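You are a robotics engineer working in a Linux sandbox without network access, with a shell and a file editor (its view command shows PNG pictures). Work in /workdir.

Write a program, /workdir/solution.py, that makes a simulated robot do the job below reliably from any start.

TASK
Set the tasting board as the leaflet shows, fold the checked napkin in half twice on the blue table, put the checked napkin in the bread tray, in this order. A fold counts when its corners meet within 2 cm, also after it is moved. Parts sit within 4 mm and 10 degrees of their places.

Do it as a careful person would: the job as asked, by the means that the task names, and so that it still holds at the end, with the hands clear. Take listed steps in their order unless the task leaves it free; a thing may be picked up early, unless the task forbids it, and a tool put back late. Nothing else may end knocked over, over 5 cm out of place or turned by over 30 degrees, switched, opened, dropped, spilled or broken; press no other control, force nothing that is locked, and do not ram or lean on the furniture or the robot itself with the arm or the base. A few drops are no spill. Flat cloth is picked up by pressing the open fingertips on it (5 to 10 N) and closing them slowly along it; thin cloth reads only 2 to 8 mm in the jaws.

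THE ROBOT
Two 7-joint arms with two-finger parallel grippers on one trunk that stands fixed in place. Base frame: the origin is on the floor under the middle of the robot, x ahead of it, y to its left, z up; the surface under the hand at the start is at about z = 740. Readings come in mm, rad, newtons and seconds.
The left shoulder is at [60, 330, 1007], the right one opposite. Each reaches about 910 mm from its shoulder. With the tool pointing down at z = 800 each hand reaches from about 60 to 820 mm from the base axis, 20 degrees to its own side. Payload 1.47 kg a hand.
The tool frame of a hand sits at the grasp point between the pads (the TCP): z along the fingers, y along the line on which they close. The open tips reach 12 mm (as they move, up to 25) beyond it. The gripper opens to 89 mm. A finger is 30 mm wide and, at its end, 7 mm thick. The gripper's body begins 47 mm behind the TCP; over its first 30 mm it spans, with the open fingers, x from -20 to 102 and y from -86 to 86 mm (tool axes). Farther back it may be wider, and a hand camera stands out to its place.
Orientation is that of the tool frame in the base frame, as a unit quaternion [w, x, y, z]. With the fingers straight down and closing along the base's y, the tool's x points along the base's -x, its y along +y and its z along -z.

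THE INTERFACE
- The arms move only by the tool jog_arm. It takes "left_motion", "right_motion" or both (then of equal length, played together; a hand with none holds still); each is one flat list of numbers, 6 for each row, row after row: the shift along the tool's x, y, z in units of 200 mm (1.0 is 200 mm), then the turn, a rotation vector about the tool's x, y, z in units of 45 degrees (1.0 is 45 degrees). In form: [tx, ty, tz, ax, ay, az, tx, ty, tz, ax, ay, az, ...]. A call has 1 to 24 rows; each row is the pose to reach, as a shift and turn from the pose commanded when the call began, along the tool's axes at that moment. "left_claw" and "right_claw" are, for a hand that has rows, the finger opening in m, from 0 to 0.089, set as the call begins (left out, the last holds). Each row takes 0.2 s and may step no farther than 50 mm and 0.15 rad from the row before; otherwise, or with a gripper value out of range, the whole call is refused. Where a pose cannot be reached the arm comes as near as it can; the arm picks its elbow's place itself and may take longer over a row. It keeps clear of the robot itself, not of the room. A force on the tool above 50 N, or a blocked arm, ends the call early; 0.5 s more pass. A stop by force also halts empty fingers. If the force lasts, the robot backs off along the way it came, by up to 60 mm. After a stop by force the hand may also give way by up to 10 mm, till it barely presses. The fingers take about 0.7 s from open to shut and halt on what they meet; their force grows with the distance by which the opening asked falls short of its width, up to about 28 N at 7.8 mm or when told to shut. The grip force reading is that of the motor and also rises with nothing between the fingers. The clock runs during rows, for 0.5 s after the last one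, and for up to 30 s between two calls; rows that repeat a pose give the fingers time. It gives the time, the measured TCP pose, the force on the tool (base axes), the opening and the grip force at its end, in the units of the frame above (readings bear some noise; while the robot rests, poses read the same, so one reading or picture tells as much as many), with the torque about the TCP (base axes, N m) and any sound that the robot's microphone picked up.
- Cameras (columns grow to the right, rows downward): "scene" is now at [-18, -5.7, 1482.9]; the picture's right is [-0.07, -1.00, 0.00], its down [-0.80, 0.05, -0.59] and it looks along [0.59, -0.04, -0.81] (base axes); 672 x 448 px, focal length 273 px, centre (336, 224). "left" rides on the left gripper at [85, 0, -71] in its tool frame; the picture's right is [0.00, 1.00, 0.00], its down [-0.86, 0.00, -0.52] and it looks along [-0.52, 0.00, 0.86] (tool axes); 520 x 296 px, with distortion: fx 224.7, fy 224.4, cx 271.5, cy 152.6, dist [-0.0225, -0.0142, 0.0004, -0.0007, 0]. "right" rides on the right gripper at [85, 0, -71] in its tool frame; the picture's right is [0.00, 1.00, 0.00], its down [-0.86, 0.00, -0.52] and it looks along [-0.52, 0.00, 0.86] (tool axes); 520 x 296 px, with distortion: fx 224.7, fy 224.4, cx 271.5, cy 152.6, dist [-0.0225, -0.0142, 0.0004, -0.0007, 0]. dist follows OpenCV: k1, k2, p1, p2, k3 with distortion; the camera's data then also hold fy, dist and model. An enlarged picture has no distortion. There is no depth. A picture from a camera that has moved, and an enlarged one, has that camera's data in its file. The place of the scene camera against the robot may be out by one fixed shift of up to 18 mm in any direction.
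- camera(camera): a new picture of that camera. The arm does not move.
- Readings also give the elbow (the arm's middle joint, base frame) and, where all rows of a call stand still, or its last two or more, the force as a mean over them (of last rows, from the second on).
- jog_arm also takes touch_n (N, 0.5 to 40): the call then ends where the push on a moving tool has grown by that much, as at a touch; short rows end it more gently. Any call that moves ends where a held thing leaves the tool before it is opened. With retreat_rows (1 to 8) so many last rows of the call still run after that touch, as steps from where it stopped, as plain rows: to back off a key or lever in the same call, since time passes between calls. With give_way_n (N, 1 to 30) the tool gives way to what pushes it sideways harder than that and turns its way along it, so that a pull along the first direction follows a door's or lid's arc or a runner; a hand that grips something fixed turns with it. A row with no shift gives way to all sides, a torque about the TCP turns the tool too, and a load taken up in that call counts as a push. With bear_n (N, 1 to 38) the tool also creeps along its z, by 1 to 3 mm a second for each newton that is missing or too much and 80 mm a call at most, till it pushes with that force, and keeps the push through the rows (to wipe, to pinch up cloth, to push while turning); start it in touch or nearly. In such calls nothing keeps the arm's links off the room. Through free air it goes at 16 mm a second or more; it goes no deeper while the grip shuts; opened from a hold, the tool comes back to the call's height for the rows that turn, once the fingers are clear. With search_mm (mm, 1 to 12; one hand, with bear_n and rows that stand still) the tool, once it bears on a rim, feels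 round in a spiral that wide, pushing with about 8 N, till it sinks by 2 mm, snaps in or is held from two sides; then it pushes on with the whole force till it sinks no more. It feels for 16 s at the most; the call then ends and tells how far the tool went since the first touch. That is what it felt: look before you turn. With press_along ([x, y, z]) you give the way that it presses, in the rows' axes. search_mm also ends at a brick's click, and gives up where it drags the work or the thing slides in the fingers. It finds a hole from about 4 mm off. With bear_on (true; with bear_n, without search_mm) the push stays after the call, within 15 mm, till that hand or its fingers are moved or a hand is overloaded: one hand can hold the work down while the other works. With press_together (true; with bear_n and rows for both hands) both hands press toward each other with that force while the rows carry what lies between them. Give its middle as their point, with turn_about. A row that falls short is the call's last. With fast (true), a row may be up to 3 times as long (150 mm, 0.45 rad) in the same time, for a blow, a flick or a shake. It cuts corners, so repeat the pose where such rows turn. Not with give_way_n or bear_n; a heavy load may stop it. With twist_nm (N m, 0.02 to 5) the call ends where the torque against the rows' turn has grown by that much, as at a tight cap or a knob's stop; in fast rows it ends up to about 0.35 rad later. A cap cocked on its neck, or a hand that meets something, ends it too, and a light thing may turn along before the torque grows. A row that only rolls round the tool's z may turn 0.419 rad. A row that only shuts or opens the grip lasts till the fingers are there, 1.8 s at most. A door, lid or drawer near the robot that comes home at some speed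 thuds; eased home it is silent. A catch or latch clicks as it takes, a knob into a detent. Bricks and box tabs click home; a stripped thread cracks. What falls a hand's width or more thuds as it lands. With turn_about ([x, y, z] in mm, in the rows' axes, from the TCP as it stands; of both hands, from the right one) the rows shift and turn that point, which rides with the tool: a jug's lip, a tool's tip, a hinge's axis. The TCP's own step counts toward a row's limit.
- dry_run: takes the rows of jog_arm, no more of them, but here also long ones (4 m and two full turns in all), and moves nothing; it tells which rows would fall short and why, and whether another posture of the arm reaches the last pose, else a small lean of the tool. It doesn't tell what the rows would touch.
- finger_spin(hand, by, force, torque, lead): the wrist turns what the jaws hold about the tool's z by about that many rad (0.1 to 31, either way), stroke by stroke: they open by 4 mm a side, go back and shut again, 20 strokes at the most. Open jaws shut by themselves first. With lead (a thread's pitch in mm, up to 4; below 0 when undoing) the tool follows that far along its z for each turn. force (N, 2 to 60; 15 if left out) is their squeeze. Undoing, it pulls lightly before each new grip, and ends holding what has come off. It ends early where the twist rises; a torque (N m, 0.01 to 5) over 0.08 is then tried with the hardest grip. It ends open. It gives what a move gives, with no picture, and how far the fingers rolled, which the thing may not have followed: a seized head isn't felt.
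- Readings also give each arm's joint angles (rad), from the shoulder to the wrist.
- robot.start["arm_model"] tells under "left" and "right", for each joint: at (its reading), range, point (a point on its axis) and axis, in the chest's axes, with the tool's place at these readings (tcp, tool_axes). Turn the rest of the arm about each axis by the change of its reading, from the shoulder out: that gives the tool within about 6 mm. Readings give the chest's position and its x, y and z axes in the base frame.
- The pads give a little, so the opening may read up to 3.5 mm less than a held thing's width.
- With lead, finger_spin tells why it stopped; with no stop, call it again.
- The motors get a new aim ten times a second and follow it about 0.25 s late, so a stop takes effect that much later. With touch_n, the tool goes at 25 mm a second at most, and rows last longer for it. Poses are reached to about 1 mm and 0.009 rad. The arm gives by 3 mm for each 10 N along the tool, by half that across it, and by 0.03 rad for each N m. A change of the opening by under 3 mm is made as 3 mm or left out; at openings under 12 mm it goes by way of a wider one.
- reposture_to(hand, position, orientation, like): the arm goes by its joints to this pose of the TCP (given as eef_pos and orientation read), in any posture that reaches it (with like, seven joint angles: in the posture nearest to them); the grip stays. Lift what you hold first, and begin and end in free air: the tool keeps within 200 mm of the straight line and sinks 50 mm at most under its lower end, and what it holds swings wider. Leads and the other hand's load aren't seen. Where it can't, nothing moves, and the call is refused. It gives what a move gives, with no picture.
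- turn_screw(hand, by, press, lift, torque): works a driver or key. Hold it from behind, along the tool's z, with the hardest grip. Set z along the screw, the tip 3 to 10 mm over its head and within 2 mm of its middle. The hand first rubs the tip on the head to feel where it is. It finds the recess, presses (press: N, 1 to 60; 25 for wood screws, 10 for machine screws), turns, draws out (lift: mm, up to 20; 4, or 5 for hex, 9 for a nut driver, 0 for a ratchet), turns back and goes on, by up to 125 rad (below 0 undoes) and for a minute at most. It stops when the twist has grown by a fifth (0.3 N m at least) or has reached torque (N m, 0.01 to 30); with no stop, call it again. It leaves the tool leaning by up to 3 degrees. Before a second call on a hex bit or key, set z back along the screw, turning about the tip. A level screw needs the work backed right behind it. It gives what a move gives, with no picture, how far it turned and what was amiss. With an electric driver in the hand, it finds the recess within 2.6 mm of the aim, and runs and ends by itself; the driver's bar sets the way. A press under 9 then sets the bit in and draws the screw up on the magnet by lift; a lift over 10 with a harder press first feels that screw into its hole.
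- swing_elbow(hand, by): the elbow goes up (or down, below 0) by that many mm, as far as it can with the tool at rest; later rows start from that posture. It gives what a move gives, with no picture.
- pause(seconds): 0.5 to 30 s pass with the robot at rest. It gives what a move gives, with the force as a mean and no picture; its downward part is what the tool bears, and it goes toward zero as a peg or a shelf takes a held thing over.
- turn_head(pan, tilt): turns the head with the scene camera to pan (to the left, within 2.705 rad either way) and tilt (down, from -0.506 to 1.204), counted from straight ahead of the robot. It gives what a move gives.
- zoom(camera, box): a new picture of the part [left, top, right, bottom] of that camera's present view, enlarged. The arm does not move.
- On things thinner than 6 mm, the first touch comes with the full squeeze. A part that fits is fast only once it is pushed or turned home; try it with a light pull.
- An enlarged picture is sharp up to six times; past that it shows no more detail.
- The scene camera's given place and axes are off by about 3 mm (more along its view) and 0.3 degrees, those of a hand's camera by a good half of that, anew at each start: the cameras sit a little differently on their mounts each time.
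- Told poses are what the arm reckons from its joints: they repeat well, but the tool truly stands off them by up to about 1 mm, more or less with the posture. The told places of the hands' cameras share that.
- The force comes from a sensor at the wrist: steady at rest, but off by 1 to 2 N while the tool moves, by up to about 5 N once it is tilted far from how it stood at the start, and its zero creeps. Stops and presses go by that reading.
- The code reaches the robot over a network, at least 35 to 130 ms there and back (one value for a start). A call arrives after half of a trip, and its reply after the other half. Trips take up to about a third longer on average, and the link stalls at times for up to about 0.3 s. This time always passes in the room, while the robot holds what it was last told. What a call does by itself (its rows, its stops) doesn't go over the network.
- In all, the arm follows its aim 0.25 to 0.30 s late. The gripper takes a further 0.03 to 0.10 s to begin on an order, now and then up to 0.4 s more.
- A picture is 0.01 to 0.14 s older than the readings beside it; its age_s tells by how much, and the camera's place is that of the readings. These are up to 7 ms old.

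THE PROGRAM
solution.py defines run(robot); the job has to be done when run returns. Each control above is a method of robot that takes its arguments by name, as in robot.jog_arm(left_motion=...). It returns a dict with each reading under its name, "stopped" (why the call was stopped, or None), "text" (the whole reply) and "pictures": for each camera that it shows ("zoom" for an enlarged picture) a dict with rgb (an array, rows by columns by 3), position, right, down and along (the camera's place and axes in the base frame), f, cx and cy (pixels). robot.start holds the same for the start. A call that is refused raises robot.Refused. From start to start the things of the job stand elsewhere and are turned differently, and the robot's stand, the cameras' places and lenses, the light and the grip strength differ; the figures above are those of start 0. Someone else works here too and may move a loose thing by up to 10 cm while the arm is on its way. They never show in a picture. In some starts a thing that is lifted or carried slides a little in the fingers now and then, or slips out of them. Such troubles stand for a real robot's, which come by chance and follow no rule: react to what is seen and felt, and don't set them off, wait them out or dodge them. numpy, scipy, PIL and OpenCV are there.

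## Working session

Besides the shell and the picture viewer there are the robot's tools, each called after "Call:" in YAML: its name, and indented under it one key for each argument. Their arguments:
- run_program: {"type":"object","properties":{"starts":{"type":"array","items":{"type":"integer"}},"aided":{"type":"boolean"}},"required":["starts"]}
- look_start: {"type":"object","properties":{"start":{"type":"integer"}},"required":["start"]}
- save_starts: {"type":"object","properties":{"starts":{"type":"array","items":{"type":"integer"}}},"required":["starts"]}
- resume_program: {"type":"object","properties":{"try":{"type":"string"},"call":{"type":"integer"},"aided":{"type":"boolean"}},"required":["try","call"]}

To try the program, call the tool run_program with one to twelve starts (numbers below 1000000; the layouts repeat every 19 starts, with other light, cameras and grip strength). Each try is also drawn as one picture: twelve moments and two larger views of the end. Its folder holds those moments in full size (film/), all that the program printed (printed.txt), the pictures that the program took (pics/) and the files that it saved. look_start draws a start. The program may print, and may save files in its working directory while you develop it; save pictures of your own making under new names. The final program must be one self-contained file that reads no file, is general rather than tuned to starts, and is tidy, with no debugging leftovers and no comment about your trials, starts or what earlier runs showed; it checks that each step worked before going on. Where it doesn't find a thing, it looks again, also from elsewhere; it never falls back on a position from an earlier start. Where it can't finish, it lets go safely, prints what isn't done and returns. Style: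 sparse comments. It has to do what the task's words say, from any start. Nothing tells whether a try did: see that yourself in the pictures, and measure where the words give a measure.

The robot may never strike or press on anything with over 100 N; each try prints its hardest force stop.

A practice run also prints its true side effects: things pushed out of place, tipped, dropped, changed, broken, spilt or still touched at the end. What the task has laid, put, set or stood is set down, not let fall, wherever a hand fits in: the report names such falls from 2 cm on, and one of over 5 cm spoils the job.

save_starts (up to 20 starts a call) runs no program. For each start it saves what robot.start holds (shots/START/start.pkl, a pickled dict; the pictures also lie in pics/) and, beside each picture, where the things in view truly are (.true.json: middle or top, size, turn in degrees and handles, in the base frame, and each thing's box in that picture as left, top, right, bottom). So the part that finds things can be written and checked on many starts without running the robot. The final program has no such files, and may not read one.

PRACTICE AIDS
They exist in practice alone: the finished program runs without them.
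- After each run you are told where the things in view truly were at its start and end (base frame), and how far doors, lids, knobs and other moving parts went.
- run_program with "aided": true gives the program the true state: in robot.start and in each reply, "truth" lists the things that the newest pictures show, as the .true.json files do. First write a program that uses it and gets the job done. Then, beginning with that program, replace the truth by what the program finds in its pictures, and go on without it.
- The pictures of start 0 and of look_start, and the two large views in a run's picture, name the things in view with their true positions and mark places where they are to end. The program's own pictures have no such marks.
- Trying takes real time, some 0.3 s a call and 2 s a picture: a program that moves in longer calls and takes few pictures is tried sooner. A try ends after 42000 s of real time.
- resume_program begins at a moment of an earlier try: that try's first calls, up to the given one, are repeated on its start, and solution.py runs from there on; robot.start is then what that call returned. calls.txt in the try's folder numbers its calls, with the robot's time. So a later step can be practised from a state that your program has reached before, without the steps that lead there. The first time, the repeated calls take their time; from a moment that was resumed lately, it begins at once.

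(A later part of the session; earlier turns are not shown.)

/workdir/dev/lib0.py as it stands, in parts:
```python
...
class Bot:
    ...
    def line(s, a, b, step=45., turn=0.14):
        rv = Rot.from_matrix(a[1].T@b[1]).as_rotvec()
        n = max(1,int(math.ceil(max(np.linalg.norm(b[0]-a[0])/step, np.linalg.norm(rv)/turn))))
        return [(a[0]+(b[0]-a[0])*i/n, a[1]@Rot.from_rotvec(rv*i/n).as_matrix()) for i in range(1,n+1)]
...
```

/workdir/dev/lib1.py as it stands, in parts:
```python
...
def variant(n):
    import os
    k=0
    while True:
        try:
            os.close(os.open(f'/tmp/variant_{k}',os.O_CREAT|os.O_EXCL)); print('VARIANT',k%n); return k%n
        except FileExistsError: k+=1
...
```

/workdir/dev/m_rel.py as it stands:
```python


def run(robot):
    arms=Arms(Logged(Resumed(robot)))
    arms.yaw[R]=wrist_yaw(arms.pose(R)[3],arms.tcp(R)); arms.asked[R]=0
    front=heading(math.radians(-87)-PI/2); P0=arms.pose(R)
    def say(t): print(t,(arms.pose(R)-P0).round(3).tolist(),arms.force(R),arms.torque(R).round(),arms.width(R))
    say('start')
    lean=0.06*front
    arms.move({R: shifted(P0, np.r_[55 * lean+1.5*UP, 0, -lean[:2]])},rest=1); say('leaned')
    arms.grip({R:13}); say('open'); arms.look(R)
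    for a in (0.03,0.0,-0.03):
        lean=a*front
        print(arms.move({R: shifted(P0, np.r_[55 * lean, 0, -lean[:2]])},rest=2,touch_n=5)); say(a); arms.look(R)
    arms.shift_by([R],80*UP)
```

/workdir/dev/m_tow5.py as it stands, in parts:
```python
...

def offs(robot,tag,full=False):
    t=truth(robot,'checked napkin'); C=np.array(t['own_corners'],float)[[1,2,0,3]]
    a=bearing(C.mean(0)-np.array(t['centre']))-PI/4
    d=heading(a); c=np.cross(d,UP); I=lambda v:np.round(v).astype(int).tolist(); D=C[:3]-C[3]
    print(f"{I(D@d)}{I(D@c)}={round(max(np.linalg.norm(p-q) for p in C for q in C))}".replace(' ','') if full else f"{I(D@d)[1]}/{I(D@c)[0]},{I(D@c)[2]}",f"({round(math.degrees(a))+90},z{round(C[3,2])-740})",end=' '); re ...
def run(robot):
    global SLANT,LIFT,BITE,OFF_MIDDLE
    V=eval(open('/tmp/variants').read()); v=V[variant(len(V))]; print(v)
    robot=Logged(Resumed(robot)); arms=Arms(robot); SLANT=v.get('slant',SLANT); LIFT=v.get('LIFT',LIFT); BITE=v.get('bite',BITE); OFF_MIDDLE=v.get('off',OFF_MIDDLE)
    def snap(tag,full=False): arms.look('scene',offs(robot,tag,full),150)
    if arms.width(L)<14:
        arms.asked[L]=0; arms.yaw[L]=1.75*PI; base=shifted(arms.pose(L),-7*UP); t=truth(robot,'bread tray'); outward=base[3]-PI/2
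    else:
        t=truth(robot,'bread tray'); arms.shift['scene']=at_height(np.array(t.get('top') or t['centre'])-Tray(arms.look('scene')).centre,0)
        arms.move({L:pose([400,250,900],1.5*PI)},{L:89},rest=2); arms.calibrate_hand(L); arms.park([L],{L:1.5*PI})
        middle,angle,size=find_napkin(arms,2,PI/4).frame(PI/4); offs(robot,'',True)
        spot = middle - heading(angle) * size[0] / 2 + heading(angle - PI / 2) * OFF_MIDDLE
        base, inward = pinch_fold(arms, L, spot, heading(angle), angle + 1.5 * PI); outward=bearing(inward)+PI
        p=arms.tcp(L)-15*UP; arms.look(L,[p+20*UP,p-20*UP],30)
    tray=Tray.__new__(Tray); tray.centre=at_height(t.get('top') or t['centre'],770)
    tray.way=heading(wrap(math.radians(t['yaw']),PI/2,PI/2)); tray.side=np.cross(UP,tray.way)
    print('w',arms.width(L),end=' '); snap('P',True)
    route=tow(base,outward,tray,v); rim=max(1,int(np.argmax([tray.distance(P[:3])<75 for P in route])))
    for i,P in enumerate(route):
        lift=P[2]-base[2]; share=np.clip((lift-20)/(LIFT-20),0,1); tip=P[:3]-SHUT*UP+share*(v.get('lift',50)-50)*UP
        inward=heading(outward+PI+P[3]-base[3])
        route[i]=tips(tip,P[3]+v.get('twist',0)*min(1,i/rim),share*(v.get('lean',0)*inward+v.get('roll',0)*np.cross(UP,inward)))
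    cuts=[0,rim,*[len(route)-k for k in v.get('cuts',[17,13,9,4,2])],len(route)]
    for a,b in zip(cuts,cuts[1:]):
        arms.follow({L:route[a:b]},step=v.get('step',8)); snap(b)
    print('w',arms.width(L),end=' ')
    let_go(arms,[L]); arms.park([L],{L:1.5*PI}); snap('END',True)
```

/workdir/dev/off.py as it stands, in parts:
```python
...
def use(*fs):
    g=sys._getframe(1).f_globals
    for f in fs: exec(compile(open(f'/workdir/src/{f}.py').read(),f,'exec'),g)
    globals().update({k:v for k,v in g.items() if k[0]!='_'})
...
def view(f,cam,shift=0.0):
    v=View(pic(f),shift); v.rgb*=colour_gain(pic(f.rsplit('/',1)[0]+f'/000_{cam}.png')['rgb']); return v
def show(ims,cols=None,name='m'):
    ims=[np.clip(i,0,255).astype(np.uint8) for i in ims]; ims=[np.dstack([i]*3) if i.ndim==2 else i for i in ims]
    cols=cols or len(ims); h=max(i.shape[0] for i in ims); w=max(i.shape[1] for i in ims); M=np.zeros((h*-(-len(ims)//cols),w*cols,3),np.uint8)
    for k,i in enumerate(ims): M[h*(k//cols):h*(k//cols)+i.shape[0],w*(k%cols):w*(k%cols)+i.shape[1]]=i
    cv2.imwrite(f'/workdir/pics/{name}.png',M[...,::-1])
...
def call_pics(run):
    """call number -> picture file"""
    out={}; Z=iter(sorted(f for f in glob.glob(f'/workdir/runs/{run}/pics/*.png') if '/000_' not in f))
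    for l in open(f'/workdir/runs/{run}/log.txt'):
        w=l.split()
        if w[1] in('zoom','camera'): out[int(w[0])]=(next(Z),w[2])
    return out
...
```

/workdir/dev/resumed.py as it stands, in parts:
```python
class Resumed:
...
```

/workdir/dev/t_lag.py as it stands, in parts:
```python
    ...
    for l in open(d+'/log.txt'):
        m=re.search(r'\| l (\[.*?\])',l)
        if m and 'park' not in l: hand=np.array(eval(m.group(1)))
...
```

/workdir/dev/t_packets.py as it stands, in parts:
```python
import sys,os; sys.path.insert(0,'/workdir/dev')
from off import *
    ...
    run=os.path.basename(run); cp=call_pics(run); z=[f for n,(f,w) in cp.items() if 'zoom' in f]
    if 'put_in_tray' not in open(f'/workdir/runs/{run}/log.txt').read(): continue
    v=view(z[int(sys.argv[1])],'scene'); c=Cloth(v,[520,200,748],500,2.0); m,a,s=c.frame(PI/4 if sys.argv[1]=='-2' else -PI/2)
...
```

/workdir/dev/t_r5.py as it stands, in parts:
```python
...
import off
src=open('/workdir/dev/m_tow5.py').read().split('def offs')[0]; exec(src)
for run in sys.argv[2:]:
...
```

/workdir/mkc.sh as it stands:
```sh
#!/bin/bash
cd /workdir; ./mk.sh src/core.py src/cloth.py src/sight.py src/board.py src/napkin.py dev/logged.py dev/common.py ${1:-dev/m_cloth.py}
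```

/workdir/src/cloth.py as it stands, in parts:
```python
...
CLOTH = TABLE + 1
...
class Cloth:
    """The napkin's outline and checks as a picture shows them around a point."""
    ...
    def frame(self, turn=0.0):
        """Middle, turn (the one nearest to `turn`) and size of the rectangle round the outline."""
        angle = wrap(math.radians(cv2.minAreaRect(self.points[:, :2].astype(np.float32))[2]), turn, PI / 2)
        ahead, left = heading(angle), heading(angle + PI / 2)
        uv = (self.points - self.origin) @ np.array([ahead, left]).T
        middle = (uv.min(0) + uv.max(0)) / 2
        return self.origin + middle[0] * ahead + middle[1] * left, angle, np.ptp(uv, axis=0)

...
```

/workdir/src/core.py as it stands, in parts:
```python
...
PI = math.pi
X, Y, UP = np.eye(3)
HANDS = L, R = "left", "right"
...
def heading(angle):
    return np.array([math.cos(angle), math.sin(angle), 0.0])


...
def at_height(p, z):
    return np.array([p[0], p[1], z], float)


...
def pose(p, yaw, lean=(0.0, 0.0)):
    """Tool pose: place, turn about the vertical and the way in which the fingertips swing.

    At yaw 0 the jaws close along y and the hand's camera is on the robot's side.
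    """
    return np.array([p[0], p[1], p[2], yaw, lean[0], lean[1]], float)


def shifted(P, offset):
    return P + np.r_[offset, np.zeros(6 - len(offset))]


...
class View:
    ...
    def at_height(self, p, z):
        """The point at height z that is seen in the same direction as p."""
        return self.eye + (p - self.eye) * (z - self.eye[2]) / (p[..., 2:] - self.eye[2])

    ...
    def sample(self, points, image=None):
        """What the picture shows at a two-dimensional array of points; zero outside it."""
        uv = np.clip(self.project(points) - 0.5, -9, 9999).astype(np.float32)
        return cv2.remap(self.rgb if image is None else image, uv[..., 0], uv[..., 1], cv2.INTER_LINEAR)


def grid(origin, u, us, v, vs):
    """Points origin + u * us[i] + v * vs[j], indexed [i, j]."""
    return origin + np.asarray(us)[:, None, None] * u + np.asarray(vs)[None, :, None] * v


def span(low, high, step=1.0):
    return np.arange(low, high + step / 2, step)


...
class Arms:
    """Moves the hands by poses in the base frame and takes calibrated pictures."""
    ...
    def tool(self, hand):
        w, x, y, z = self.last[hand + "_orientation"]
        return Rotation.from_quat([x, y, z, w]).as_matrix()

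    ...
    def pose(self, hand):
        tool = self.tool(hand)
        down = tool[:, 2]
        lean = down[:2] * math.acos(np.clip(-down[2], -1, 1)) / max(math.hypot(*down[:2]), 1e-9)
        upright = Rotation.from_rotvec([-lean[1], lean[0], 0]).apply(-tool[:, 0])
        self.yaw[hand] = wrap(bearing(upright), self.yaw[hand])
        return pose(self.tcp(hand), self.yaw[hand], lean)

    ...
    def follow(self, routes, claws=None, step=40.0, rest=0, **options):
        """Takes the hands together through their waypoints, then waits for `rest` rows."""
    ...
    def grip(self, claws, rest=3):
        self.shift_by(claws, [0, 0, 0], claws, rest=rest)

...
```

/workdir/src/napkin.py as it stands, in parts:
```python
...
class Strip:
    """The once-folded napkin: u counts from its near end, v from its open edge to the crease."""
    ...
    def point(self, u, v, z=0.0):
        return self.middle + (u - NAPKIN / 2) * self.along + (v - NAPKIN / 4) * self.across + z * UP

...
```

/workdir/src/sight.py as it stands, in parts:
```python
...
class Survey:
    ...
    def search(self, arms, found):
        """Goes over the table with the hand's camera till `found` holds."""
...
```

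View /workdir/pics/m.png

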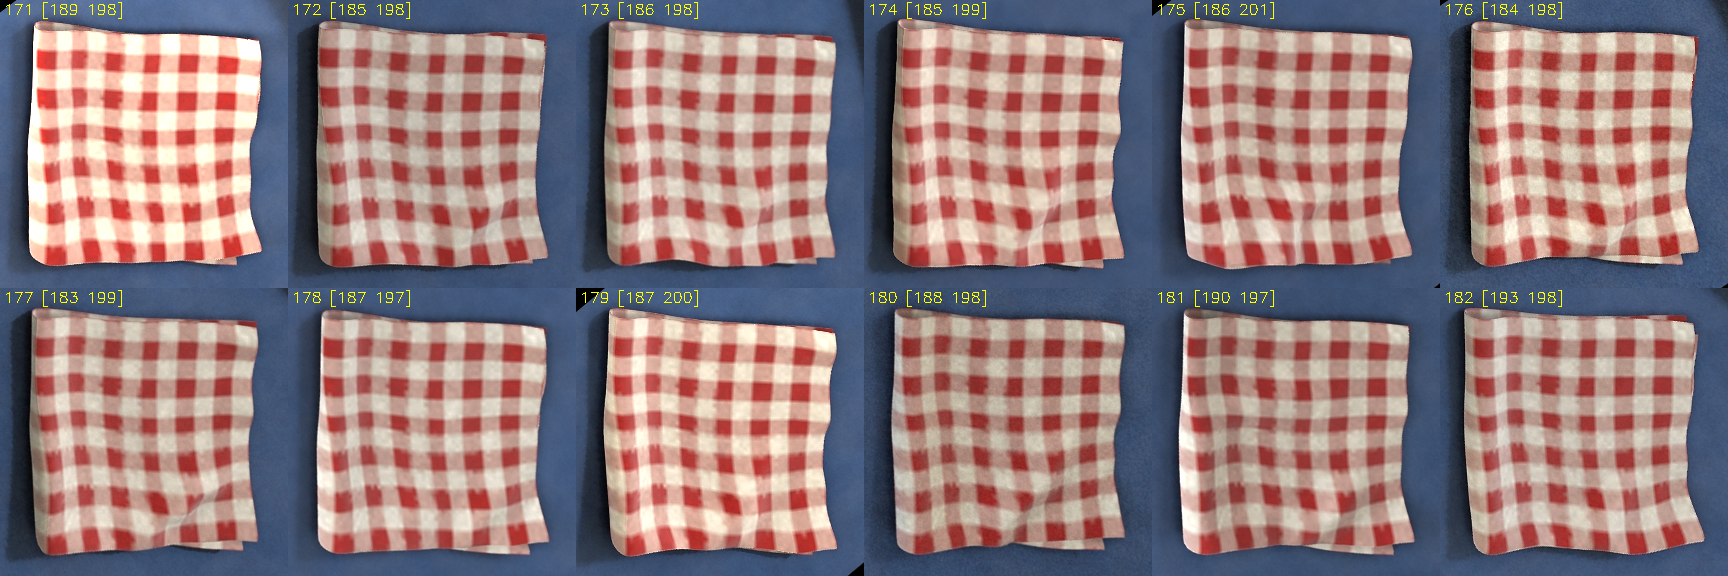

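```bash
cd /workdir && cat dev/t_packets.py dev/off.py; cat > dev/t_strips.py <<'E'
import sys,re,os; sys.path.insert(0,'/workdir/dev')
from off import *
use("core","cloth","sight","board","napkin")
ims=[]
for d in sys.argv[1:]:
    ls=open(d+'/log.txt').read().splitlines()
    lay=[l for l in ls if ' jog_ar first_fold<' in l][-1]
    l=np.array(eval(re.search(r'\| l (\[.*?\])',lay).group(1))); r=np.array(eval(re.search(r'\| r (\[.*?\])',lay).group(1)))
    s=Strip(at_height((l+r)/2,CLOTH)); s=Strip(s.point(180,90-68))
    n=int([x for x in ls if 'find_napkin<second_fold' in x][0].split()[0])
    v=view(f'{d}/pics/{n+1:03d}_zoom.png','scene')
    P=grid(s.point(0,0),s.across,span(-50,230,.8),s.along,span(-50,410,.8))
    im=np.ascontiguousarray(np.clip(v.sample(P),0,255).astype(np.uint8))
    for u in (0,180,360): cv2.line(im,(int((u+50)/.8),0),(int((u+50)/.8),400),(0,255,0))
    for w in (0,180): cv2.line(im,(0,int((w+50)/.8)),(600,int((w+50)/.8)),(0,255,0))
    cv2.putText(im,d[-3:]+str(s.middle[:2].round()),(3,14),0,.5,(255,255,0)); ims.append(im)
show(ims,3)
E
python3 dev/t_strips.py runs/157_start17[1-5] runs/157_start182
```

```text
import sys,os; sys.path.insert(0,'/workdir/dev')
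from off import *
use('core','cloth')
ims=[]
for run in sys.argv[2:]:
    run=os.path.basename(run); cp=call_pics(run); z=[f for n,(f,w) in cp.items() if 'zoom' in f]
    if 'put_in_tray' not in open(f'/workdir/runs/{run}/log.txt').read(): continue
    v=view(z[int(sys.argv[1])],'scene'); c=Cloth(v,[520,200,748],500,2.0); m,a,s=c.frame(PI/4 if sys.argv[1]=='-2' else -PI/2)
    im=np.ascontiguousarray(np.clip(v.sample(grid(m,heading(a-PI/2),span(-115,115,.8),heading(a),span(-115,115,.8)))*1.35,0,255).astype(np.uint8))
    cv2.putText(im,run.split('start')[1]+f' {s.round().astype(int)}',(3,14),0,.5,(255,255,0)); ims.append(im)
show(ims,6)
import sys,json,glob,math,numpy as np,cv2
sys.path.insert(0,'/workdir/dev')
def use(*fs):
    g=sys._getframe(1).f_globals
    for f in fs: exec(compile(open(f'/workdir/src/{f}.py').read(),f,'exec'),g)
    globals().update({k:v for k,v in g.items() if k[0]!='_'})
def pic(f):
    j=json.load(open(f[:-4]+'.json')); j['rgb']=cv2.imread(f)[...,::-1].copy(); return j
def zooms(run): return sorted(glob.glob(f'/workdir/runs/{run}/pics/*zoom.png'))
def view(f,cam,shift=0.0):
    v=View(pic(f),shift); v.rgb*=colour_gain(pic(f.rsplit('/',1)[0]+f'/000_{cam}.png')['rgb']); return v
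def show(ims,cols=None,name='m'):
    ims=[np.clip(i,0,255).astype(np.uint8) for i in ims]; ims=[np.dstack([i]*3) if i.ndim==2 else i for i in ims]
    cols=cols or len(ims); h=max(i.shape[0] for i in ims); w=max(i.shape[1] for i in ims); M=np.zeros((h*-(-len(ims)//cols),w*cols,3),np.uint8)
    for k,i in enumerate(ims): M[h*(k//cols):h*(k//cols)+i.shape[0],w*(k%cols):w*(k%cols)+i.shape[1]]=i
    cv2.imwrite(f'/workdir/pics/{name}.png',M[...,::-1])
MOUNT=np.array([[0,1,0],[-0.857,0,-0.516],[-0.516,0,0.857]])
def tool_of(v): 
    u,_,w=np.linalg.svd(v.axes.T@MOUNT); return u@w
def hand_view(f,shift):
    v=view(f,'right'); R=tool_of(v); tcp=v.eye-R@[85,0,-71]; v.eye=v.eye+R@shift; return v,tcp,R
def mosaics(run):
    Z=[f for f in zooms(run) if pic(f)['position'][2]>1400]; out=[]; i=0
    while i+3<len(Z):
        P=[pic(f) for f in Z[i:i+4]]
        if len({p['f'] for p in P})==1 and abs(P[0]['cx']-P[1]['cx']-672)<3:
            v=View(dict(P[0],rgb=np.vstack([np.hstack([P[0]['rgb'],P[1]['rgb']]),np.hstack([P[2]['rgb'],P[3]['rgb']])]))); v.rgb*=colour_gain(pic(f'/workdir/runs/{run}/pics/000_scene.png')['rgb']); v.name=Z[i][-12:-9]; out.append(v); i+=4
        else: i+=1
    return out
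class Fake:
    def __init__(s,v): s.v=v
    def park(s,*a,**k): pass
    def look(s,*a,**k): return s.v
    def find(s,f,h,y,v=None): return f(v or s.v)
def call_pics(run):
    """call number -> picture file"""
    out={}; Z=iter(sorted(f for f in glob.glob(f'/workdir/runs/{run}/pics/*.png') if '/000_' not in f))
    for l in open(f'/workdir/runs/{run}/log.txt'):
        w=l.split()
        if w[1] in('zoom','camera'): out[int(w[0])]=(next(Z),w[2])
    return out
def draw_board(v,b,col=(0,255,0),im=None,sc=1):
    im=np.ascontiguousarray(np.clip(cv2.resize(v.rgb,None,fx=sc,fy=sc),0,255).astype(np.uint8)) if im is None else im
    P=[w+23.5*heading(a) for w in b.wells for a in span(0,6.2,.3)]+[s+u*b.along for s in b.slots for u in(-23,0,23)]
    P+=[b.centre+u*b.along+s*54*b.front for u in span(-148,148,18.5) for s in(-1,1)]+[b.centre+s*148*b.along+u*b.front for u in span(-54,54,12) for s in(-1,1)]
    for p in v.project(np.array(P)): cv2.circle(im,tuple(int(x) for x in np.clip(p*sc,-99,9999)),1,col,-1)
    return im
def cal(run,hand='right',n=9):
    C=call_pics(run); f0=f'/workdir/runs/{run}/pics/000_{hand}.png'; v=view(f0,hand); T=tool_of(v); v.eye=np.array([85.,0,-71]); v.axes=v.axes@T
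    fs=[f0]+[f for f,w in C.values() if ('calibrate' in w or 'middle_line' in w) and f.endswith(hand+'.png')][:2 if hand=='right' else 1]
    return fingertip_shift(v,[view(f,hand).rgb for f in fs[:n]])Traceback (most recent call last):
  File "/workdir/dev/t_strips.py", line 11, in <module>
    v=view(f'{d}/pics/{n+1:03d}_zoom.png','scene')
  File "/workdir/dev/off.py", line 11, in view
    v=View(pic(f),shift); v.rgb*=colour_gain(pic(f.rsplit('/',1)[0]+f'/000_{cam}.png')['rgb']); return v
           ~~~^^^
  File "/workdir/dev/off.py", line 8, in pic
    j=json.load(open(f[:-4]+'.json')); j['rgb']=cv2.imread(f)[...,::-1].copy(); return j
                ~~~~^^^^^^^^^^^^^^^^
FileNotFoundError: [Errno 2] No such file or directory: 'runs/157_start171/pics/322_zoom.json'
```

View /workdir/pics/m.png

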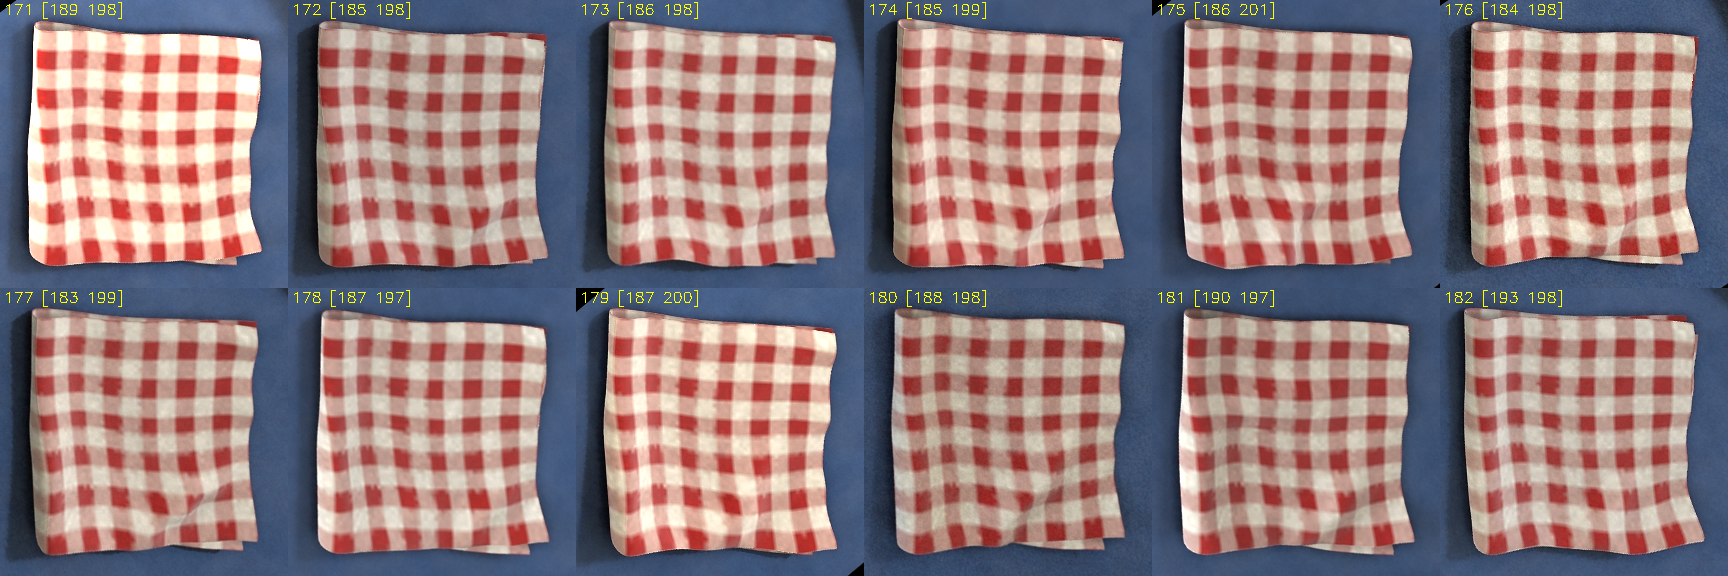

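```bash
cd /workdir && cat > dev/t_strips.py <<'E'
import sys,re,os; sys.path.insert(0,'/workdir/dev')
from off import *
use("core","cloth","sight","board","napkin")
ims=[]
def lr(x): return np.array([eval(re.search(r'\| %s (\[.*?\])'%h,x).group(1)) for h in 'lr'])
for d in sys.argv[1:]:
    ls=open(d+'/log.txt').read().splitlines(); cp=call_pics(os.path.basename(d))
    s=Strip(at_height(lr([l for l in ls if ' jog_ar first_fold<' in l][-1]).mean(0),CLOTH)); s=Strip(s.point(180,90-68))
    n0=int([x for x in ls if 'find_napkin<first_fold' in x][-1].split()[0]); flat=Cloth(view(cp[n0+1][0],'scene'),[500,0,741],500,2.0)
    shift=at_height(lr([l for l in ls if 'grip<pinch<first_fold' in l][-1]).mean(0)-flat.frame()[0],0)
    n=int([x for x in ls if 'find_napkin<second_fold' in x][0].split()[0])
    v=view(cp[n+1][0],'scene',shift)
    P=grid(s.point(0,0),s.across,span(-50,230,.8),s.along,span(-50,410,.8))
    im=np.ascontiguousarray(np.clip(v.sample(P)*1.3,0,255).astype(np.uint8))
    for u in (0,180,360): cv2.line(im,(int((u+50)/.8),0),(int((u+50)/.8),400),(0,255,0))
    for w in (0,180): cv2.line(im,(0,int((w+50)/.8)),(600,int((w+50)/.8)),(0,255,0))
    cv2.putText(im,d[-3:]+str(s.middle[:2].round()),(3,14),0,.5,(255,255,0)); ims.append(im)
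show(ims,3)
E
python3 dev/t_strips.py runs/157_start17[1-5] runs/157_start182
```

```text
(no output)
```

View /workdir/pics/m.png

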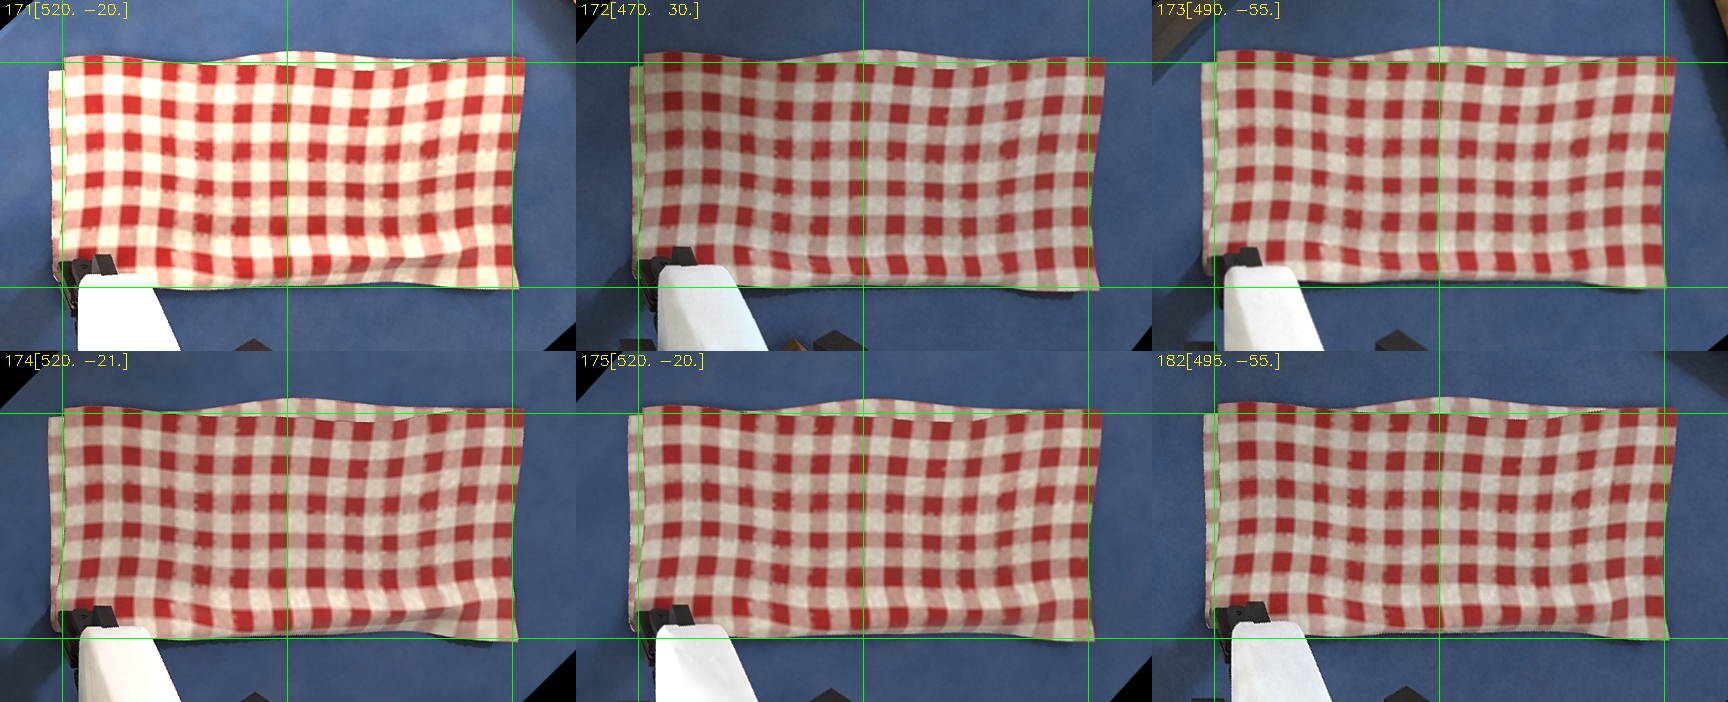

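```bash
cd /workdir && cat > dev/t_flip.py <<'E'
import sys,re,os; sys.path.insert(0,'/workdir/dev')
from off import *
use("core","cloth","sight","board","napkin")
def get(x,h): 
    m=re.search(r'\| %s (\[.*?\]) F(\[.*?\]) w([\d.]+)'%h,x); return np.array(eval(m.group(1))),np.array(eval(m.group(2))),float(m.group(3))
for d in sys.argv[1:]:
    ls=open(d+'/log.txt').read().splitlines()
    x=[l for l in ls if ' jog_ar first_fold<' in l][-1]
    s=Strip(at_height((get(x,'l')[0]+get(x,'r')[0])/2,CLOTH)); s=Strip(s.point(180,90-68)); O=s.point(0,0); M=np.c_[s.along,s.across,UP]
    def f(x,h): p,F,w=get(x,h); return f"{((p-O)@M).round().astype(int).tolist()}F{(F@M).round(1).tolist()}w{w}".replace(' ','')
    g=[l for l in ls if 'grip<take_open' in l][-1]; fl=[l for l in ls if 'jog_ar flip<' in l]
    print(d[-3:],s.middle[:2].round(),'G',f(g,'l'),len(fl),'L',f(fl[-2],'l'),'R',f(fl[-2],'r'))
E
python3 dev/t_flip.py runs/157_start*
```

```text
171 [520. -20.] G [28,24,34]F[1.2,2.9,-0.5]w1.9 3 L [357,36,39]F[-0.1,3.1,-0.8]w1.9 R [351,146,37]F[-0.6,-2.8,0.9]w2.4
172 [470.  30.] G [30,25,35]F[0.1,-0.1,0.1]w2.4 3 L [357,37,40]F[-0.1,3.0,-0.7]w2.4 R [353,148,39]F[-0.6,-3.1,0.9]w2.4
173 [490. -55.] G [29,25,35]F[1.1,0.8,0.1]w2.1 3 L [358,38,40]F[0.5,3.3,0.0]w2.1 R [354,149,39]F[0.8,-3.4,1.3]w2.3
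174 [520. -21.] G [30,24,36]F[-1.6,-0.6,0.5]w2.1 3 L [357,36,40]F[-0.4,3.3,-1.1]w2.1 R [353,146,38]F[-0.3,-3.1,1.7]w2.5
175 [520. -20.] G [28,25,35]F[0.4,0.6,0.0]w2.4 3 L [356,37,39]F[0.6,3.5,-0.2]w2.4 R [351,148,38]F[-0.1,-3.7,1.0]w2.0
176 [506. -40.] G [28,24,35]F[-0.4,0.4,1.9]w2.0 3 L [356,36,39]F[0.2,1.6,-0.5]w2.0 R [353,148,39]F[-0.7,-1.6,0.2]w2.4
177 [505. -45.] G [29,23,35]F[-0.4,-3.7,0.0]w2.0 3 L [357,36,40]F[0.8,2.2,-1.4]w2.0 R [353,147,37]F[-0.4,-2.8,1.2]w2.4
178 [535.  -0.] G [29,25,35]F[-0.0,-0.3,0.1]w2.1 3 L [357,36,39]F[-0.3,0.8,0.2]w2.1 R [349,148,38]F[-0.2,-1.3,1.4]w2.4
179 [520. -19.] G [28,25,36]F[0.1,-0.1,0.1]w2.0 3 L [356,37,40]F[0.2,1.1,0.6]w2.0 R [351,149,38]F[-0.7,-1.4,1.0]w2.8
180 [500.  -0.] G [31,24,35]F[1.3,0.0,1.3]w1.9 3 L [358,36,40]F[0.8,4.0,-0.2]w1.9 R [352,147,38]F[-0.3,-4.0,1.7]w2.5
181 [536.  -0.] G [29,23,35]F[0.1,0.4,0.0]w1.9 3 L [355,36,40]F[-0.8,1.3,1.9]w1.9 R [349,147,37]F[-0.4,-0.3,-0.2]w2.2
182 [495. -55.] G [29,24,35]F[0.5,0.2,0.0]w2.5 3 L [357,37,40]F[0.9,2.2,-0.7]w2.5 R [356,149,40]F[-0.0,-1.7,0.3]w2.0
```

```bash
cd /workdir && sed -n 1,400p src/core.py
```

```text
"""Set the tasting board, fold the napkin in half twice and put it in the bread tray.

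Lengths are in mm and angles in rad, in the base frame.
"""
import contextlib
import itertools
import math

import cv2
import numpy as np
from scipy import ndimage, sparse
from scipy.sparse.csgraph import dijkstra
from scipy.spatial import KDTree
from scipy.spatial.transform import Rotation

PI = math.pi
X, Y, UP = np.eye(3)
HANDS = L, R = "left", "right"
TABLE = 740.0
OPEN = 89.0  # the widest opening
SHUT = 24.6  # how far the shut fingertips stand beyond the TCP
SHOULDERS = {"left": np.array([60.0, 330.0, 1007.0]), "right": np.array([60.0, -330.0, 1007.0])}
ELBOW_OUT = [-0.25, -0.55, -0.6, 2.48, -0.33, 1.15]


class Failed(Exception):
    """A step that could not be done."""


# ---------------------------------------------------------------- geometry

def unit(v):
    v = np.array(v, float)
    return v / np.linalg.norm(v)


def heading(angle):
    return np.array([math.cos(angle), math.sin(angle), 0.0])


def bearing(v):
    return math.atan2(v[1], v[0])


def at_height(p, z):
    return np.array([p[0], p[1], z], float)


def apart(p, q):
    return np.linalg.norm(np.asarray(p)[..., :2] - np.asarray(q)[..., :2], axis=-1)


def wrap(angle, near=0.0, period=2 * PI):
    return near + (angle - near + period / 2) % period - period / 2


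def pose(p, yaw, lean=(0.0, 0.0)):
    """Tool pose: place, turn about the vertical and the way in which the fingertips swing.

    At yaw 0 the jaws close along y and the hand's camera is on the robot's side.
    """
    return np.array([p[0], p[1], p[2], yaw, lean[0], lean[1]], float)


def shifted(P, offset):
    return P + np.r_[offset, np.zeros(6 - len(offset))]


def axes(P):
    tilt = Rotation.from_rotvec([P[5], -P[4], 0.0])
    return (tilt * Rotation.from_rotvec([0.0, 0.0, P[3]])).as_matrix() @ np.diag([-1.0, 1.0, -1.0])


def tip_reach(opening):
    """How far the fingertips stand beyond the TCP."""
    return float(np.interp(opening, [0, 10, 20, 30, 40, 50, 60, 70, 89],
                           [SHUT, 25.2, 25.3, 25.0, 24.3, 23.2, 21.4, 19.0, 12.5]))


def middle_yaw(p):
    """The yaw in the middle of the right wrist's range at p."""
    return PI + 0.2 + bearing(p[:3] - SHOULDERS["right"])


def wrist_yaw(yaw, p):
    return wrap(yaw, middle_yaw(p))


def within_reach(hand, p, yaw, below=0.0, lean=np.zeros(3)):
    """The pose with the point `below` the TCP at p, leaning farther outward as the reach demands."""
    out = unit(at_height(p - SHOULDERS[hand], 0))
    for more in span(0, 0.4, 0.005):
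        P, outward = pose(p, yaw, lean + more * out), lean @ out + more
        down = axes(P)[:, 2]
        wrist = p - (below + 247) * down - 76 * (out * math.cos(outward) + UP * math.sin(outward))
        if np.linalg.norm(wrist - SHOULDERS[hand]) < 632:
            break
    return shifted(P, -below * down)


def fingertips_at(p, yaw, opening, lean=(0.0, 0.0)):
    """The pose that puts the lowest edge of the fingertips at p."""
    P = pose(p, yaw, lean)
    tool = axes(P)
    corner = -13 * np.sign(tool[2, 0]) if abs(tool[2, 0]) > 0.03 else 0.0
    return shifted(P, -tool @ [corner, 0, tip_reach(opening)])


# ---------------------------------------------------------------- pictures

class View:
    """A picture with its camera's place, corrected by `shift`."""

    def __init__(self, picture, shift=0.0, camera=None):
        self.camera = camera
        self.rgb = np.asarray(picture["rgb"], np.float32)
        self.eye = np.array(picture["position"], float) + shift
        self.axes = np.array([picture[k] for k in ("right", "down", "along")], float)
        self.focus = np.array([picture["f"], picture.get("fy") or picture["f"]], float)
        self.centre = np.array([picture["cx"], picture["cy"]], float)
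        self.dist = picture.get("dist")

    def project(self, points):
        d = (np.asarray(points, float) - self.eye) @ self.axes.T
        x, y = np.moveaxis(d[..., :2] / np.maximum(d[..., 2:], 1e-3), -1, 0)
        if self.dist is not None:
            k1, k2, p1, p2, k3 = self.dist
            r2 = np.minimum(x * x + y * y, 2.5)
            k = 1 + r2 * (k1 + r2 * (k2 + r2 * k3))
            x, y = (x * k + 2 * p1 * x * y + p2 * (r2 + 2 * x * x),
                    y * k + p1 * (r2 + 2 * y * y) + 2 * p2 * x * y)
        return np.stack([x, y], -1) * self.focus + self.centre

    def at_height(self, p, z):
        """The point at height z that is seen in the same direction as p."""
        return self.eye + (p - self.eye) * (z - self.eye[2]) / (p[..., 2:] - self.eye[2])

    def sees(self, points, margin=1.0):
        uv = self.project(points)
        return np.all((uv >= margin) & (uv <= np.array(self.rgb.shape[1::-1]) - margin), -1)

    def sample(self, points, image=None):
        """What the picture shows at a two-dimensional array of points; zero outside it."""
        uv = np.clip(self.project(points) - 0.5, -9, 9999).astype(np.float32)
        return cv2.remap(self.rgb if image is None else image, uv[..., 0], uv[..., 1], cv2.INTER_LINEAR)


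def grid(origin, u, us, v, vs):
    """Points origin + u * us[i] + v * vs[j], indexed [i, j]."""
    return origin + np.asarray(us)[:, None, None] * u + np.asarray(vs)[None, :, None] * v


def span(low, high, step=1.0):
    return np.arange(low, high + step / 2, step)


def peak(values):
    """Fractional index of the largest value."""
    i = int(np.argmax(values))
    if 0 < i < len(values) - 1:
        a, b, c = values[i - 1:i + 2]
        if a - 2 * b + c < 0:
            return i + 0.5 * (a - c) / (a - 2 * b + c)
    return float(i)


def robust_solve(A, b, scale):
    """Least squares that discounts rows which are off by more than `scale`."""
    w = np.ones(len(b))
    for s in scale * np.array([8, 4, 2, 1, 1, 1]):
        x = np.linalg.lstsq(A * w[:, None], b * w, rcond=None)[0]
        w = 1 / (1 + ((A @ x - b) / s) ** 2)
    return x, np.abs(A @ x - b) < scale


def channels(rgb):
    return np.moveaxis(rgb + 3, -1, 0)


def fingertip_shift(view, pictures):
    """Error of a hand camera's told place, from the outline of the open pads; all in tool axes."""
    half, tip = OPEN / 2, tip_reach(OPEN)
    marks = []
    for s in (-1, 1):
        marks += [([x, s * half, tip], -s * Y, X) for x in span(-10, 10, 2)]
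        marks += [([-15, s * half, tip - z], -X, UP) for z in span(6, 26, 2)]
        marks += [([14.1, s * (half + y), tip - 0.9], unit(X + UP), Y) for y in span(2.5, 5.5, 0.5)]
    points, outward, along = (np.array(m) for m in zip(*marks))
    normals = np.array([unit(n) for n in np.cross(along, points - view.eye)])
    slant, steps = -(normals * outward).sum(1), span(-14, 14, 0.1)
    colours = np.log([view.sample(points[:, None] + steps[:, None] * outward[:, None], rgb) + 8 for rgb in pictures])
    edge = np.sqrt(np.linalg.norm(ndimage.gaussian_filter1d(colours, 4, axis=2, order=1), axis=3)).mean(0)
    shifts = np.array(list(itertools.product(span(-8, 8, 0.5), span(-6, 6, 0.5), span(-11, 11, 0.5))))
    places = np.clip(np.round(10 * (shifts @ normals.T / slant + 14)), 0, len(steps) - 1).astype(int)
    best = places[np.argmax(np.minimum(edge, 0.2)[np.arange(len(marks)), places].sum(1))]
    found = np.array([peak(e * (np.abs(steps - steps[i]) < 1.2)) for e, i in zip(edge, best)]) / 10 - 14
    shift, good = robust_solve(normals, found * slant, 0.25)
    return shift, good.mean()


def colour_gain(rgb):
    """Channel gains that take out a camera's colour cast, with the blue table as the reference."""
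    smooth = cv2.GaussianBlur(np.asarray(rgb, np.float32), (0, 0), 1.5)
    blueness = np.log((smooth[..., 2] + 20) / (smooth[..., 0] + 20))
    table = np.median(smooth[blueness > np.percentile(blueness, 97) - 0.12], 0)
    return np.array([40, 52, 72], np.float32) / np.maximum(table, 5)


# ---------------------------------------------------------------- the robot

class Arms:
    """Moves the hands by poses in the base frame and takes calibrated pictures."""

    def __init__(self, robot):
        self.robot = robot
        self.last = robot.start
        self.yaw = {h: PI + s * self.last[h + "_joint angles"][6] for h, s in zip(HANDS, (1, -1))}
        self.lens = {c: self.last["pictures"][c] for c in HANDS + ("scene",)}
        self.gain = {c: colour_gain(p["rgb"]) for c, p in self.lens.items()}
        self.shift = {c: np.zeros(3) for c in self.lens}
        self.asked = {h: self.width(h) for h in HANDS}
        self.mount, self.open_jaws, self.sightings = {}, {}, []
        for h in HANDS:
            view, tool = View(self.lens[h]), self.tool(h)
            self.mount[h] = ((view.eye - self.tcp(h)) @ tool, view.axes @ tool)
            self.open_jaws[h] = [view.rgb]

    def tcp(self, hand):
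        return np.array(self.last[hand + "_eef_pos"], float)

    def tool(self, hand):
        w, x, y, z = self.last[hand + "_orientation"]
        return Rotation.from_quat([x, y, z, w]).as_matrix()

    def width(self, hand):
        return self.last[hand + "_width"]

    def holds(self, hand):
        return self.width(hand) > self.asked[hand] + (3 if self.asked[hand] else 1)

    def force(self, hand):
        return np.array(self.last[hand + "_wrist_force"], float)

    def torque(self, hand):
        return np.array(self.last[hand + "_ft_torque"], float) * 1000

    def pose(self, hand):
        tool = self.tool(hand)
        down = tool[:, 2]
        lean = down[:2] * math.acos(np.clip(-down[2], -1, 1)) / max(math.hypot(*down[:2]), 1e-9)
        upright = Rotation.from_rotvec([-lean[1], lean[0], 0]).apply(-tool[:, 0])
        self.yaw[hand] = wrap(bearing(upright), self.yaw[hand])
        return pose(self.tcp(hand), self.yaw[hand], lean)

    def rows(self, hand, path):
        tcp, tool = self.tcp(hand), self.tool(hand)
        rows = [np.r_[(P[:3] - tcp) @ tool / 200, Rotation.from_matrix(tool.T @ axes(P)).as_rotvec() / (PI / 4)]
                for P in path]
        return [float(v) for v in np.ravel(rows)]

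    def play(self, paths, claws=None, retries=2, **options):
        """Runs equally long paths, a pose for each row. Returns why they were stopped, or None."""
        call = dict(options)
        for h, path in paths.items():
            call[h + "_motion"] = self.rows(h, path[:24])
            if claws and h in claws:
                call[h + "_claw"], self.asked[h] = claws[h] / 1000, claws[h]
        self.last = self.robot.jog_arm(**call)
        off = np.array([[(np.linalg.norm(self.tcp(h) - P[:3]), 50 * np.linalg.norm(self.tool(h) - axes(P)))
                         for P in path[:24]] for h, path in paths.items()]).max(0)
        reached = off[-1].max() < 12
        done = len(off) if reached else np.argmin(off.sum(1))
        for h, path in paths.items():
            self.yaw[h] = path[min(done, len(off) - 1)][3]
        if self.last["stopped"]:
            if not options:
                raise Failed(f"an arm was stopped: {self.last['stopped']}")
            return self.last["stopped"]
        if not (reached or options or retries):
            raise Failed("an arm does not reach its goal")
        rest = {h: path[24 if options else done:] for h, path in paths.items()}
        return self.play(rest, claws, retries - (not reached), **options) if all(rest.values()) else None

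    def follow(self, routes, claws=None, step=40.0, rest=0, **options):
        """Takes the hands together through their waypoints, then waits for `rest` rows."""
        now = {h: self.pose(h) for h in routes}
        paths = {h: [] for h in routes}
        for goals in zip(*routes.values()):
            change = {h: g - now[h] for h, g in zip(routes, goals)}
            count = max(math.ceil(max(np.linalg.norm(c[:3]) / step, (abs(c[3]) + np.linalg.norm(c[4:])) / 0.13, 1))
                        for c in change.values())
            for h, c in change.items():
                paths[h] += [now[h] + c * i / count for i in range(1, count + 1)]
                now[h] = now[h] + c
        return self.play({h: p + p[-1:] * rest for h, p in paths.items()}, claws, **options)

    def move(self, goals, claws=None, **options):
        return self.follow({h: [g] for h, g in goals.items()}, claws, **options)

    def shift_by(self, hands, offset, claws=None, **options):
        return self.move({h: shifted(self.pose(h), offset) for h in hands}, claws, **options)

    def grip(self, claws, rest=3):
        self.shift_by(claws, [0, 0, 0], claws, rest=rest)

    def touch_down(self, goals):
        """Lowers the hands, one after the other, till the fingertips touch."""
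        self.move({h: shifted(P, 11 * UP) for h, P in goals.items()})
        for h, P in goals.items():
            if not self.move({h: shifted(P, -10 * UP)}, touch_n=2.5):
                raise Failed("no surface under the fingertips")

    def park(self, hands=HANDS, yaws=None):
        """Takes the hands up and to the sides, out of the scene camera's way."""
        routes = {}
        for h in hands:
            now = self.pose(h)
            aside = pose([260, 600 if h == L else -600, 960], (yaws or {}).get(h, PI))
            routes[h] = [pose(at_height(now, max(now[2], 900)), now[3]), aside]
        with contextlib.suppress(Failed):
            self.follow(routes)
        for h, (_, aside) in routes.items():
            if abs(self.last[h + "_joint angles"][0] - ELBOW_OUT[0]) > 0.3 or apart(self.tcp(h), aside) > 12:
                roll = (aside[3] - PI) * (1 if h == L else -1) - 0.64
                with contextlib.suppress(self.robot.Refused):
                    self.last = self.robot.reposture_to(
                        hand=h, position=aside[:3].tolist(), like=ELBOW_OUT + [float(roll)],
                        orientation=np.roll(Rotation.from_matrix(axes(aside)).as_quat(), 1).tolist())
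            if apart(self.tcp(h), aside) > 12:
                raise Failed(f"the {h} arm does not get out of the way")
            self.yaw[h] = aside[3]

    def look(self, camera, around=None, radius=0.0, tiles=1):
        """A picture; if `around` is given, enlarged to what lies within `radius` of those points."""
        guess = View(self.lens[camera], self.shift[camera])
        if camera in HANDS:
            place, turn = self.mount[camera]
            guess.eye = self.tcp(camera) + self.tool(camera) @ (place + self.shift[camera])
            guess.axes = turn @ self.tool(camera).T
        if around is None:
            picture = self.robot.camera(camera=camera)["pictures"][camera]
        else:
            square = np.reshape(around, (-1, 1, 3)) + radius * np.array([X + Y, X - Y, Y - X, -X - Y])
            size = np.array(guess.rgb.shape[1::-1])
            uv = np.clip(guess.project(square).reshape(-1, 2), 0, size)
            share = np.clip((np.ptp(uv, axis=0) / size).max(), 1 / 6, 1) / tiles
            grain = math.gcd(*size) if tiles > 1 else size[0]
            tile = np.round(size * math.ceil(share * grain) / grain)
            first = np.clip((uv.min(0) + uv.max(0) - tile * tiles) // 2, 0, size - tile * tiles)
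            boxes = [[np.r_[first + tile * [i, j], first + tile * [i + 1, j + 1]].astype(int).tolist()
                      for i in range(tiles)] for j in range(tiles)]
            parts = [[self.robot.zoom(camera=camera, box=b)["pictures"]["zoom"] for b in row] for row in boxes]
            picture = dict(parts[0][0], rgb=np.vstack([np.hstack([p["rgb"] for p in row]) for row in parts]))
        shift = self.tool(camera) @ self.shift[camera] if camera in HANDS else self.shift[camera]
        view = View(picture, shift, camera)
        view.rgb *= self.gain[camera]
        return view

    def find(self, finder, hand, ys, view=None):
        """What `finder` makes of the scene camera's picture or, failing that, of the hand's from high up at `ys`."""
        try:
            return finder(view or self.look("scene"))
        except Failed:
            for y in ys:
                self.move({hand: pose([500, y + 150, 1130], 1.5 * PI)}, {hand: OPEN}, rest=2)
                try:
                    with contextlib.suppress(Failed):
                        return finder(self.look(hand))
                finally:
                    self.park([hand])
            raise

    def calibrate_hand(self, hand):
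        """Ties a hand's camera to its fingertips, by this and all earlier pictures of the wide open jaws."""
        self.open_jaws[hand].append(self.look(hand).rgb)
        view = View(self.lens[hand])
        view.eye, view.axes = self.mount[hand]
        shift, share = fingertip_shift(view, self.open_jaws[hand])
        if share > 0.4:
            self.shift[hand] = shift

    def calibrate_scene(self, view, seen, true):
        """Corrects the scene camera's place by all the points that a hand's camera has measured too."""
        if view.camera != "scene":
            return
        self.sightings += [(np.eye(3) - np.outer(*[unit(s - view.eye)] * 2), t) for s, t in zip(seen, true)]
        A = np.vstack([across for across, _ in self.sightings] + [0.03 * np.eye(3)])
        b = np.concatenate([across @ (p - view.eye) for across, p in self.sightings] + [np.zeros(3)])
        self.shift["scene"] = view.eye + robust_solve(A, b, 1.5)[0] - self.lens["scene"]["position"]
```

```bash
cd /workdir && python3 - <<'E'
s=open('dev/m_tow5.py').read()
offs=s[s.index('def offs'):s.index('def run')]
open('dev/m_rel.py','w').write('\n\n'+offs+'''
def run(robot):
    V=eval(open('/tmp/variants').read()); v=V[variant(len(V))]; print(v)
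    robot=Resumed(robot); arms=Arms(robot); arms.yaw={L:.75*PI,R:1.2}
    along,across=heading(PI/4),heading(-PI/4); offs(robot,'',True)
    for g in v: arms.grip(g,rest=1); offs(robot,'',True)
    out = -arms.tool(L)[:, 2]
    away = {R: (25 * UP, 70 * UP - 20 * along, 130 * UP - 120 * along),
            L: (25 * out + 10 * along, 70 * out + 20 * along, 150 * out - 40 * across)}
    arms.follow({h: [shifted(arms.pose(h), step) for step in away[h]] for h in HANDS}, step=15)
    offs(robot,'',True)
''')
E
./mkc.sh dev/m_rel.py; echo "[[{L:16,R:24}],[{R:24},{L:16}],[{L:16},{R:24}]]" > /tmp/variants; rm -f /tmp/variant_*; for n in 180 181 171; do grep "grip<flip" runs/157_start$n/log.txt | cut -c1-30; done
```

```text
342 jog_ar grip<flip<second_fo
336 jog_ar grip<flip<second_fo
335 jog_ar grip<flip<second_fo
```

Call:
resume_program:
  try: "157_start182"
  call: 373
  aided: true

```text
start 182: the program ran to its end; ended at 498 s after 9 calls; force stops 0; side effects: none; picture: runs/159_start182/film.png
truly, at the start (base frame, mm): beer tasting board middle [638.0, -420.0, 751.0], turned -88.0 degrees; tasting glass middle [423.0, -341.0, 784.0], turned 39.0 degrees; wheat beer card middle [320.0, -458.0, 770.0], turned -90.0 degrees; tasting glass middle [270.0, -293.0, 784.0], turned 65.0 degrees; pale beer card middle [320.0, -326.0, 770.0], turned -90.0 degrees; tasting glass middle [250.0, -419.0, 784.0], turned -108.0 degrees; amber beer card middle [320.0, -524.0, 770.0], turned -90.0 degrees; tasting glass middle [407.0, -505.0, 784.0], turned 98.0 degrees; hoppy beer card middle [320.0, -392.0, 770.0], turned -90.0 degrees; checked napkin middle [496.0, -57.0, 740.0], its own corners [[314.0, 133.0, 741.0], [309.0, -230.0, 741.0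], [669.0, -241.0, 741.0], [673.0, 123.0, 741.0]], 100% lying open; blue table top [595.0, -80.0, 740.0], turned -90.0 degrees; bread tray top [525.0, 330.0, 745.0], turned -78.0 degrees
truly, at the end (base frame, mm): beer tasting board middle [638.0, -420.0, 751.0], turned -88.0 degrees; tasting glass middle [651.0, -310.0, 793.0], turned 39.0 degrees; wheat beer card middle [592.0, -314.0, 774.0], turned -88.0 degrees; tasting glass middle [653.0, -382.0, 793.0], turned 25.0 degrees; pale beer card middle [595.0, -385.0, 774.0], turned -87.0 degrees; tasting glass middle [656.0, -454.0, 793.0], turned -108.0 degrees; amber beer card middle [598.0, -457.0, 774.0], turned -88.0 degrees; tasting glass middle [659.0, -526.0, 793.0], turned 98.0 degrees; hoppy beer card middle [601.0, -529.0, 774.0], turned -87.0 degrees; checked napkin middle [570.0, 19.0, 744.0], its own corners [[555.0, 144.0, 742.0], [572.0, 142.0, 742.0], [559.0, 144.0, 746.0], [552.0, 133.0, 741.0]], 27% lying open; blue table top [595.0, -80.0, 740.0], turned -90.0 degrees; bread tray top [525.0, 330.0, 745.0], turned -78.0 degrees; bread tray middle [525.0, 330.0, 755.0], turned -78.0 degrees; leaflet middle [833.0, -358.0, 873.0], turned -91.0 degrees
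[{'left': 16, 'right': 24}]
[5,0,11][5,-4,-4]=25 (142,z1) [9,7,10][11,-1,-5]=30 (141,z1) [20,13,10][10,-2,-5]=22 (140,z1)
```

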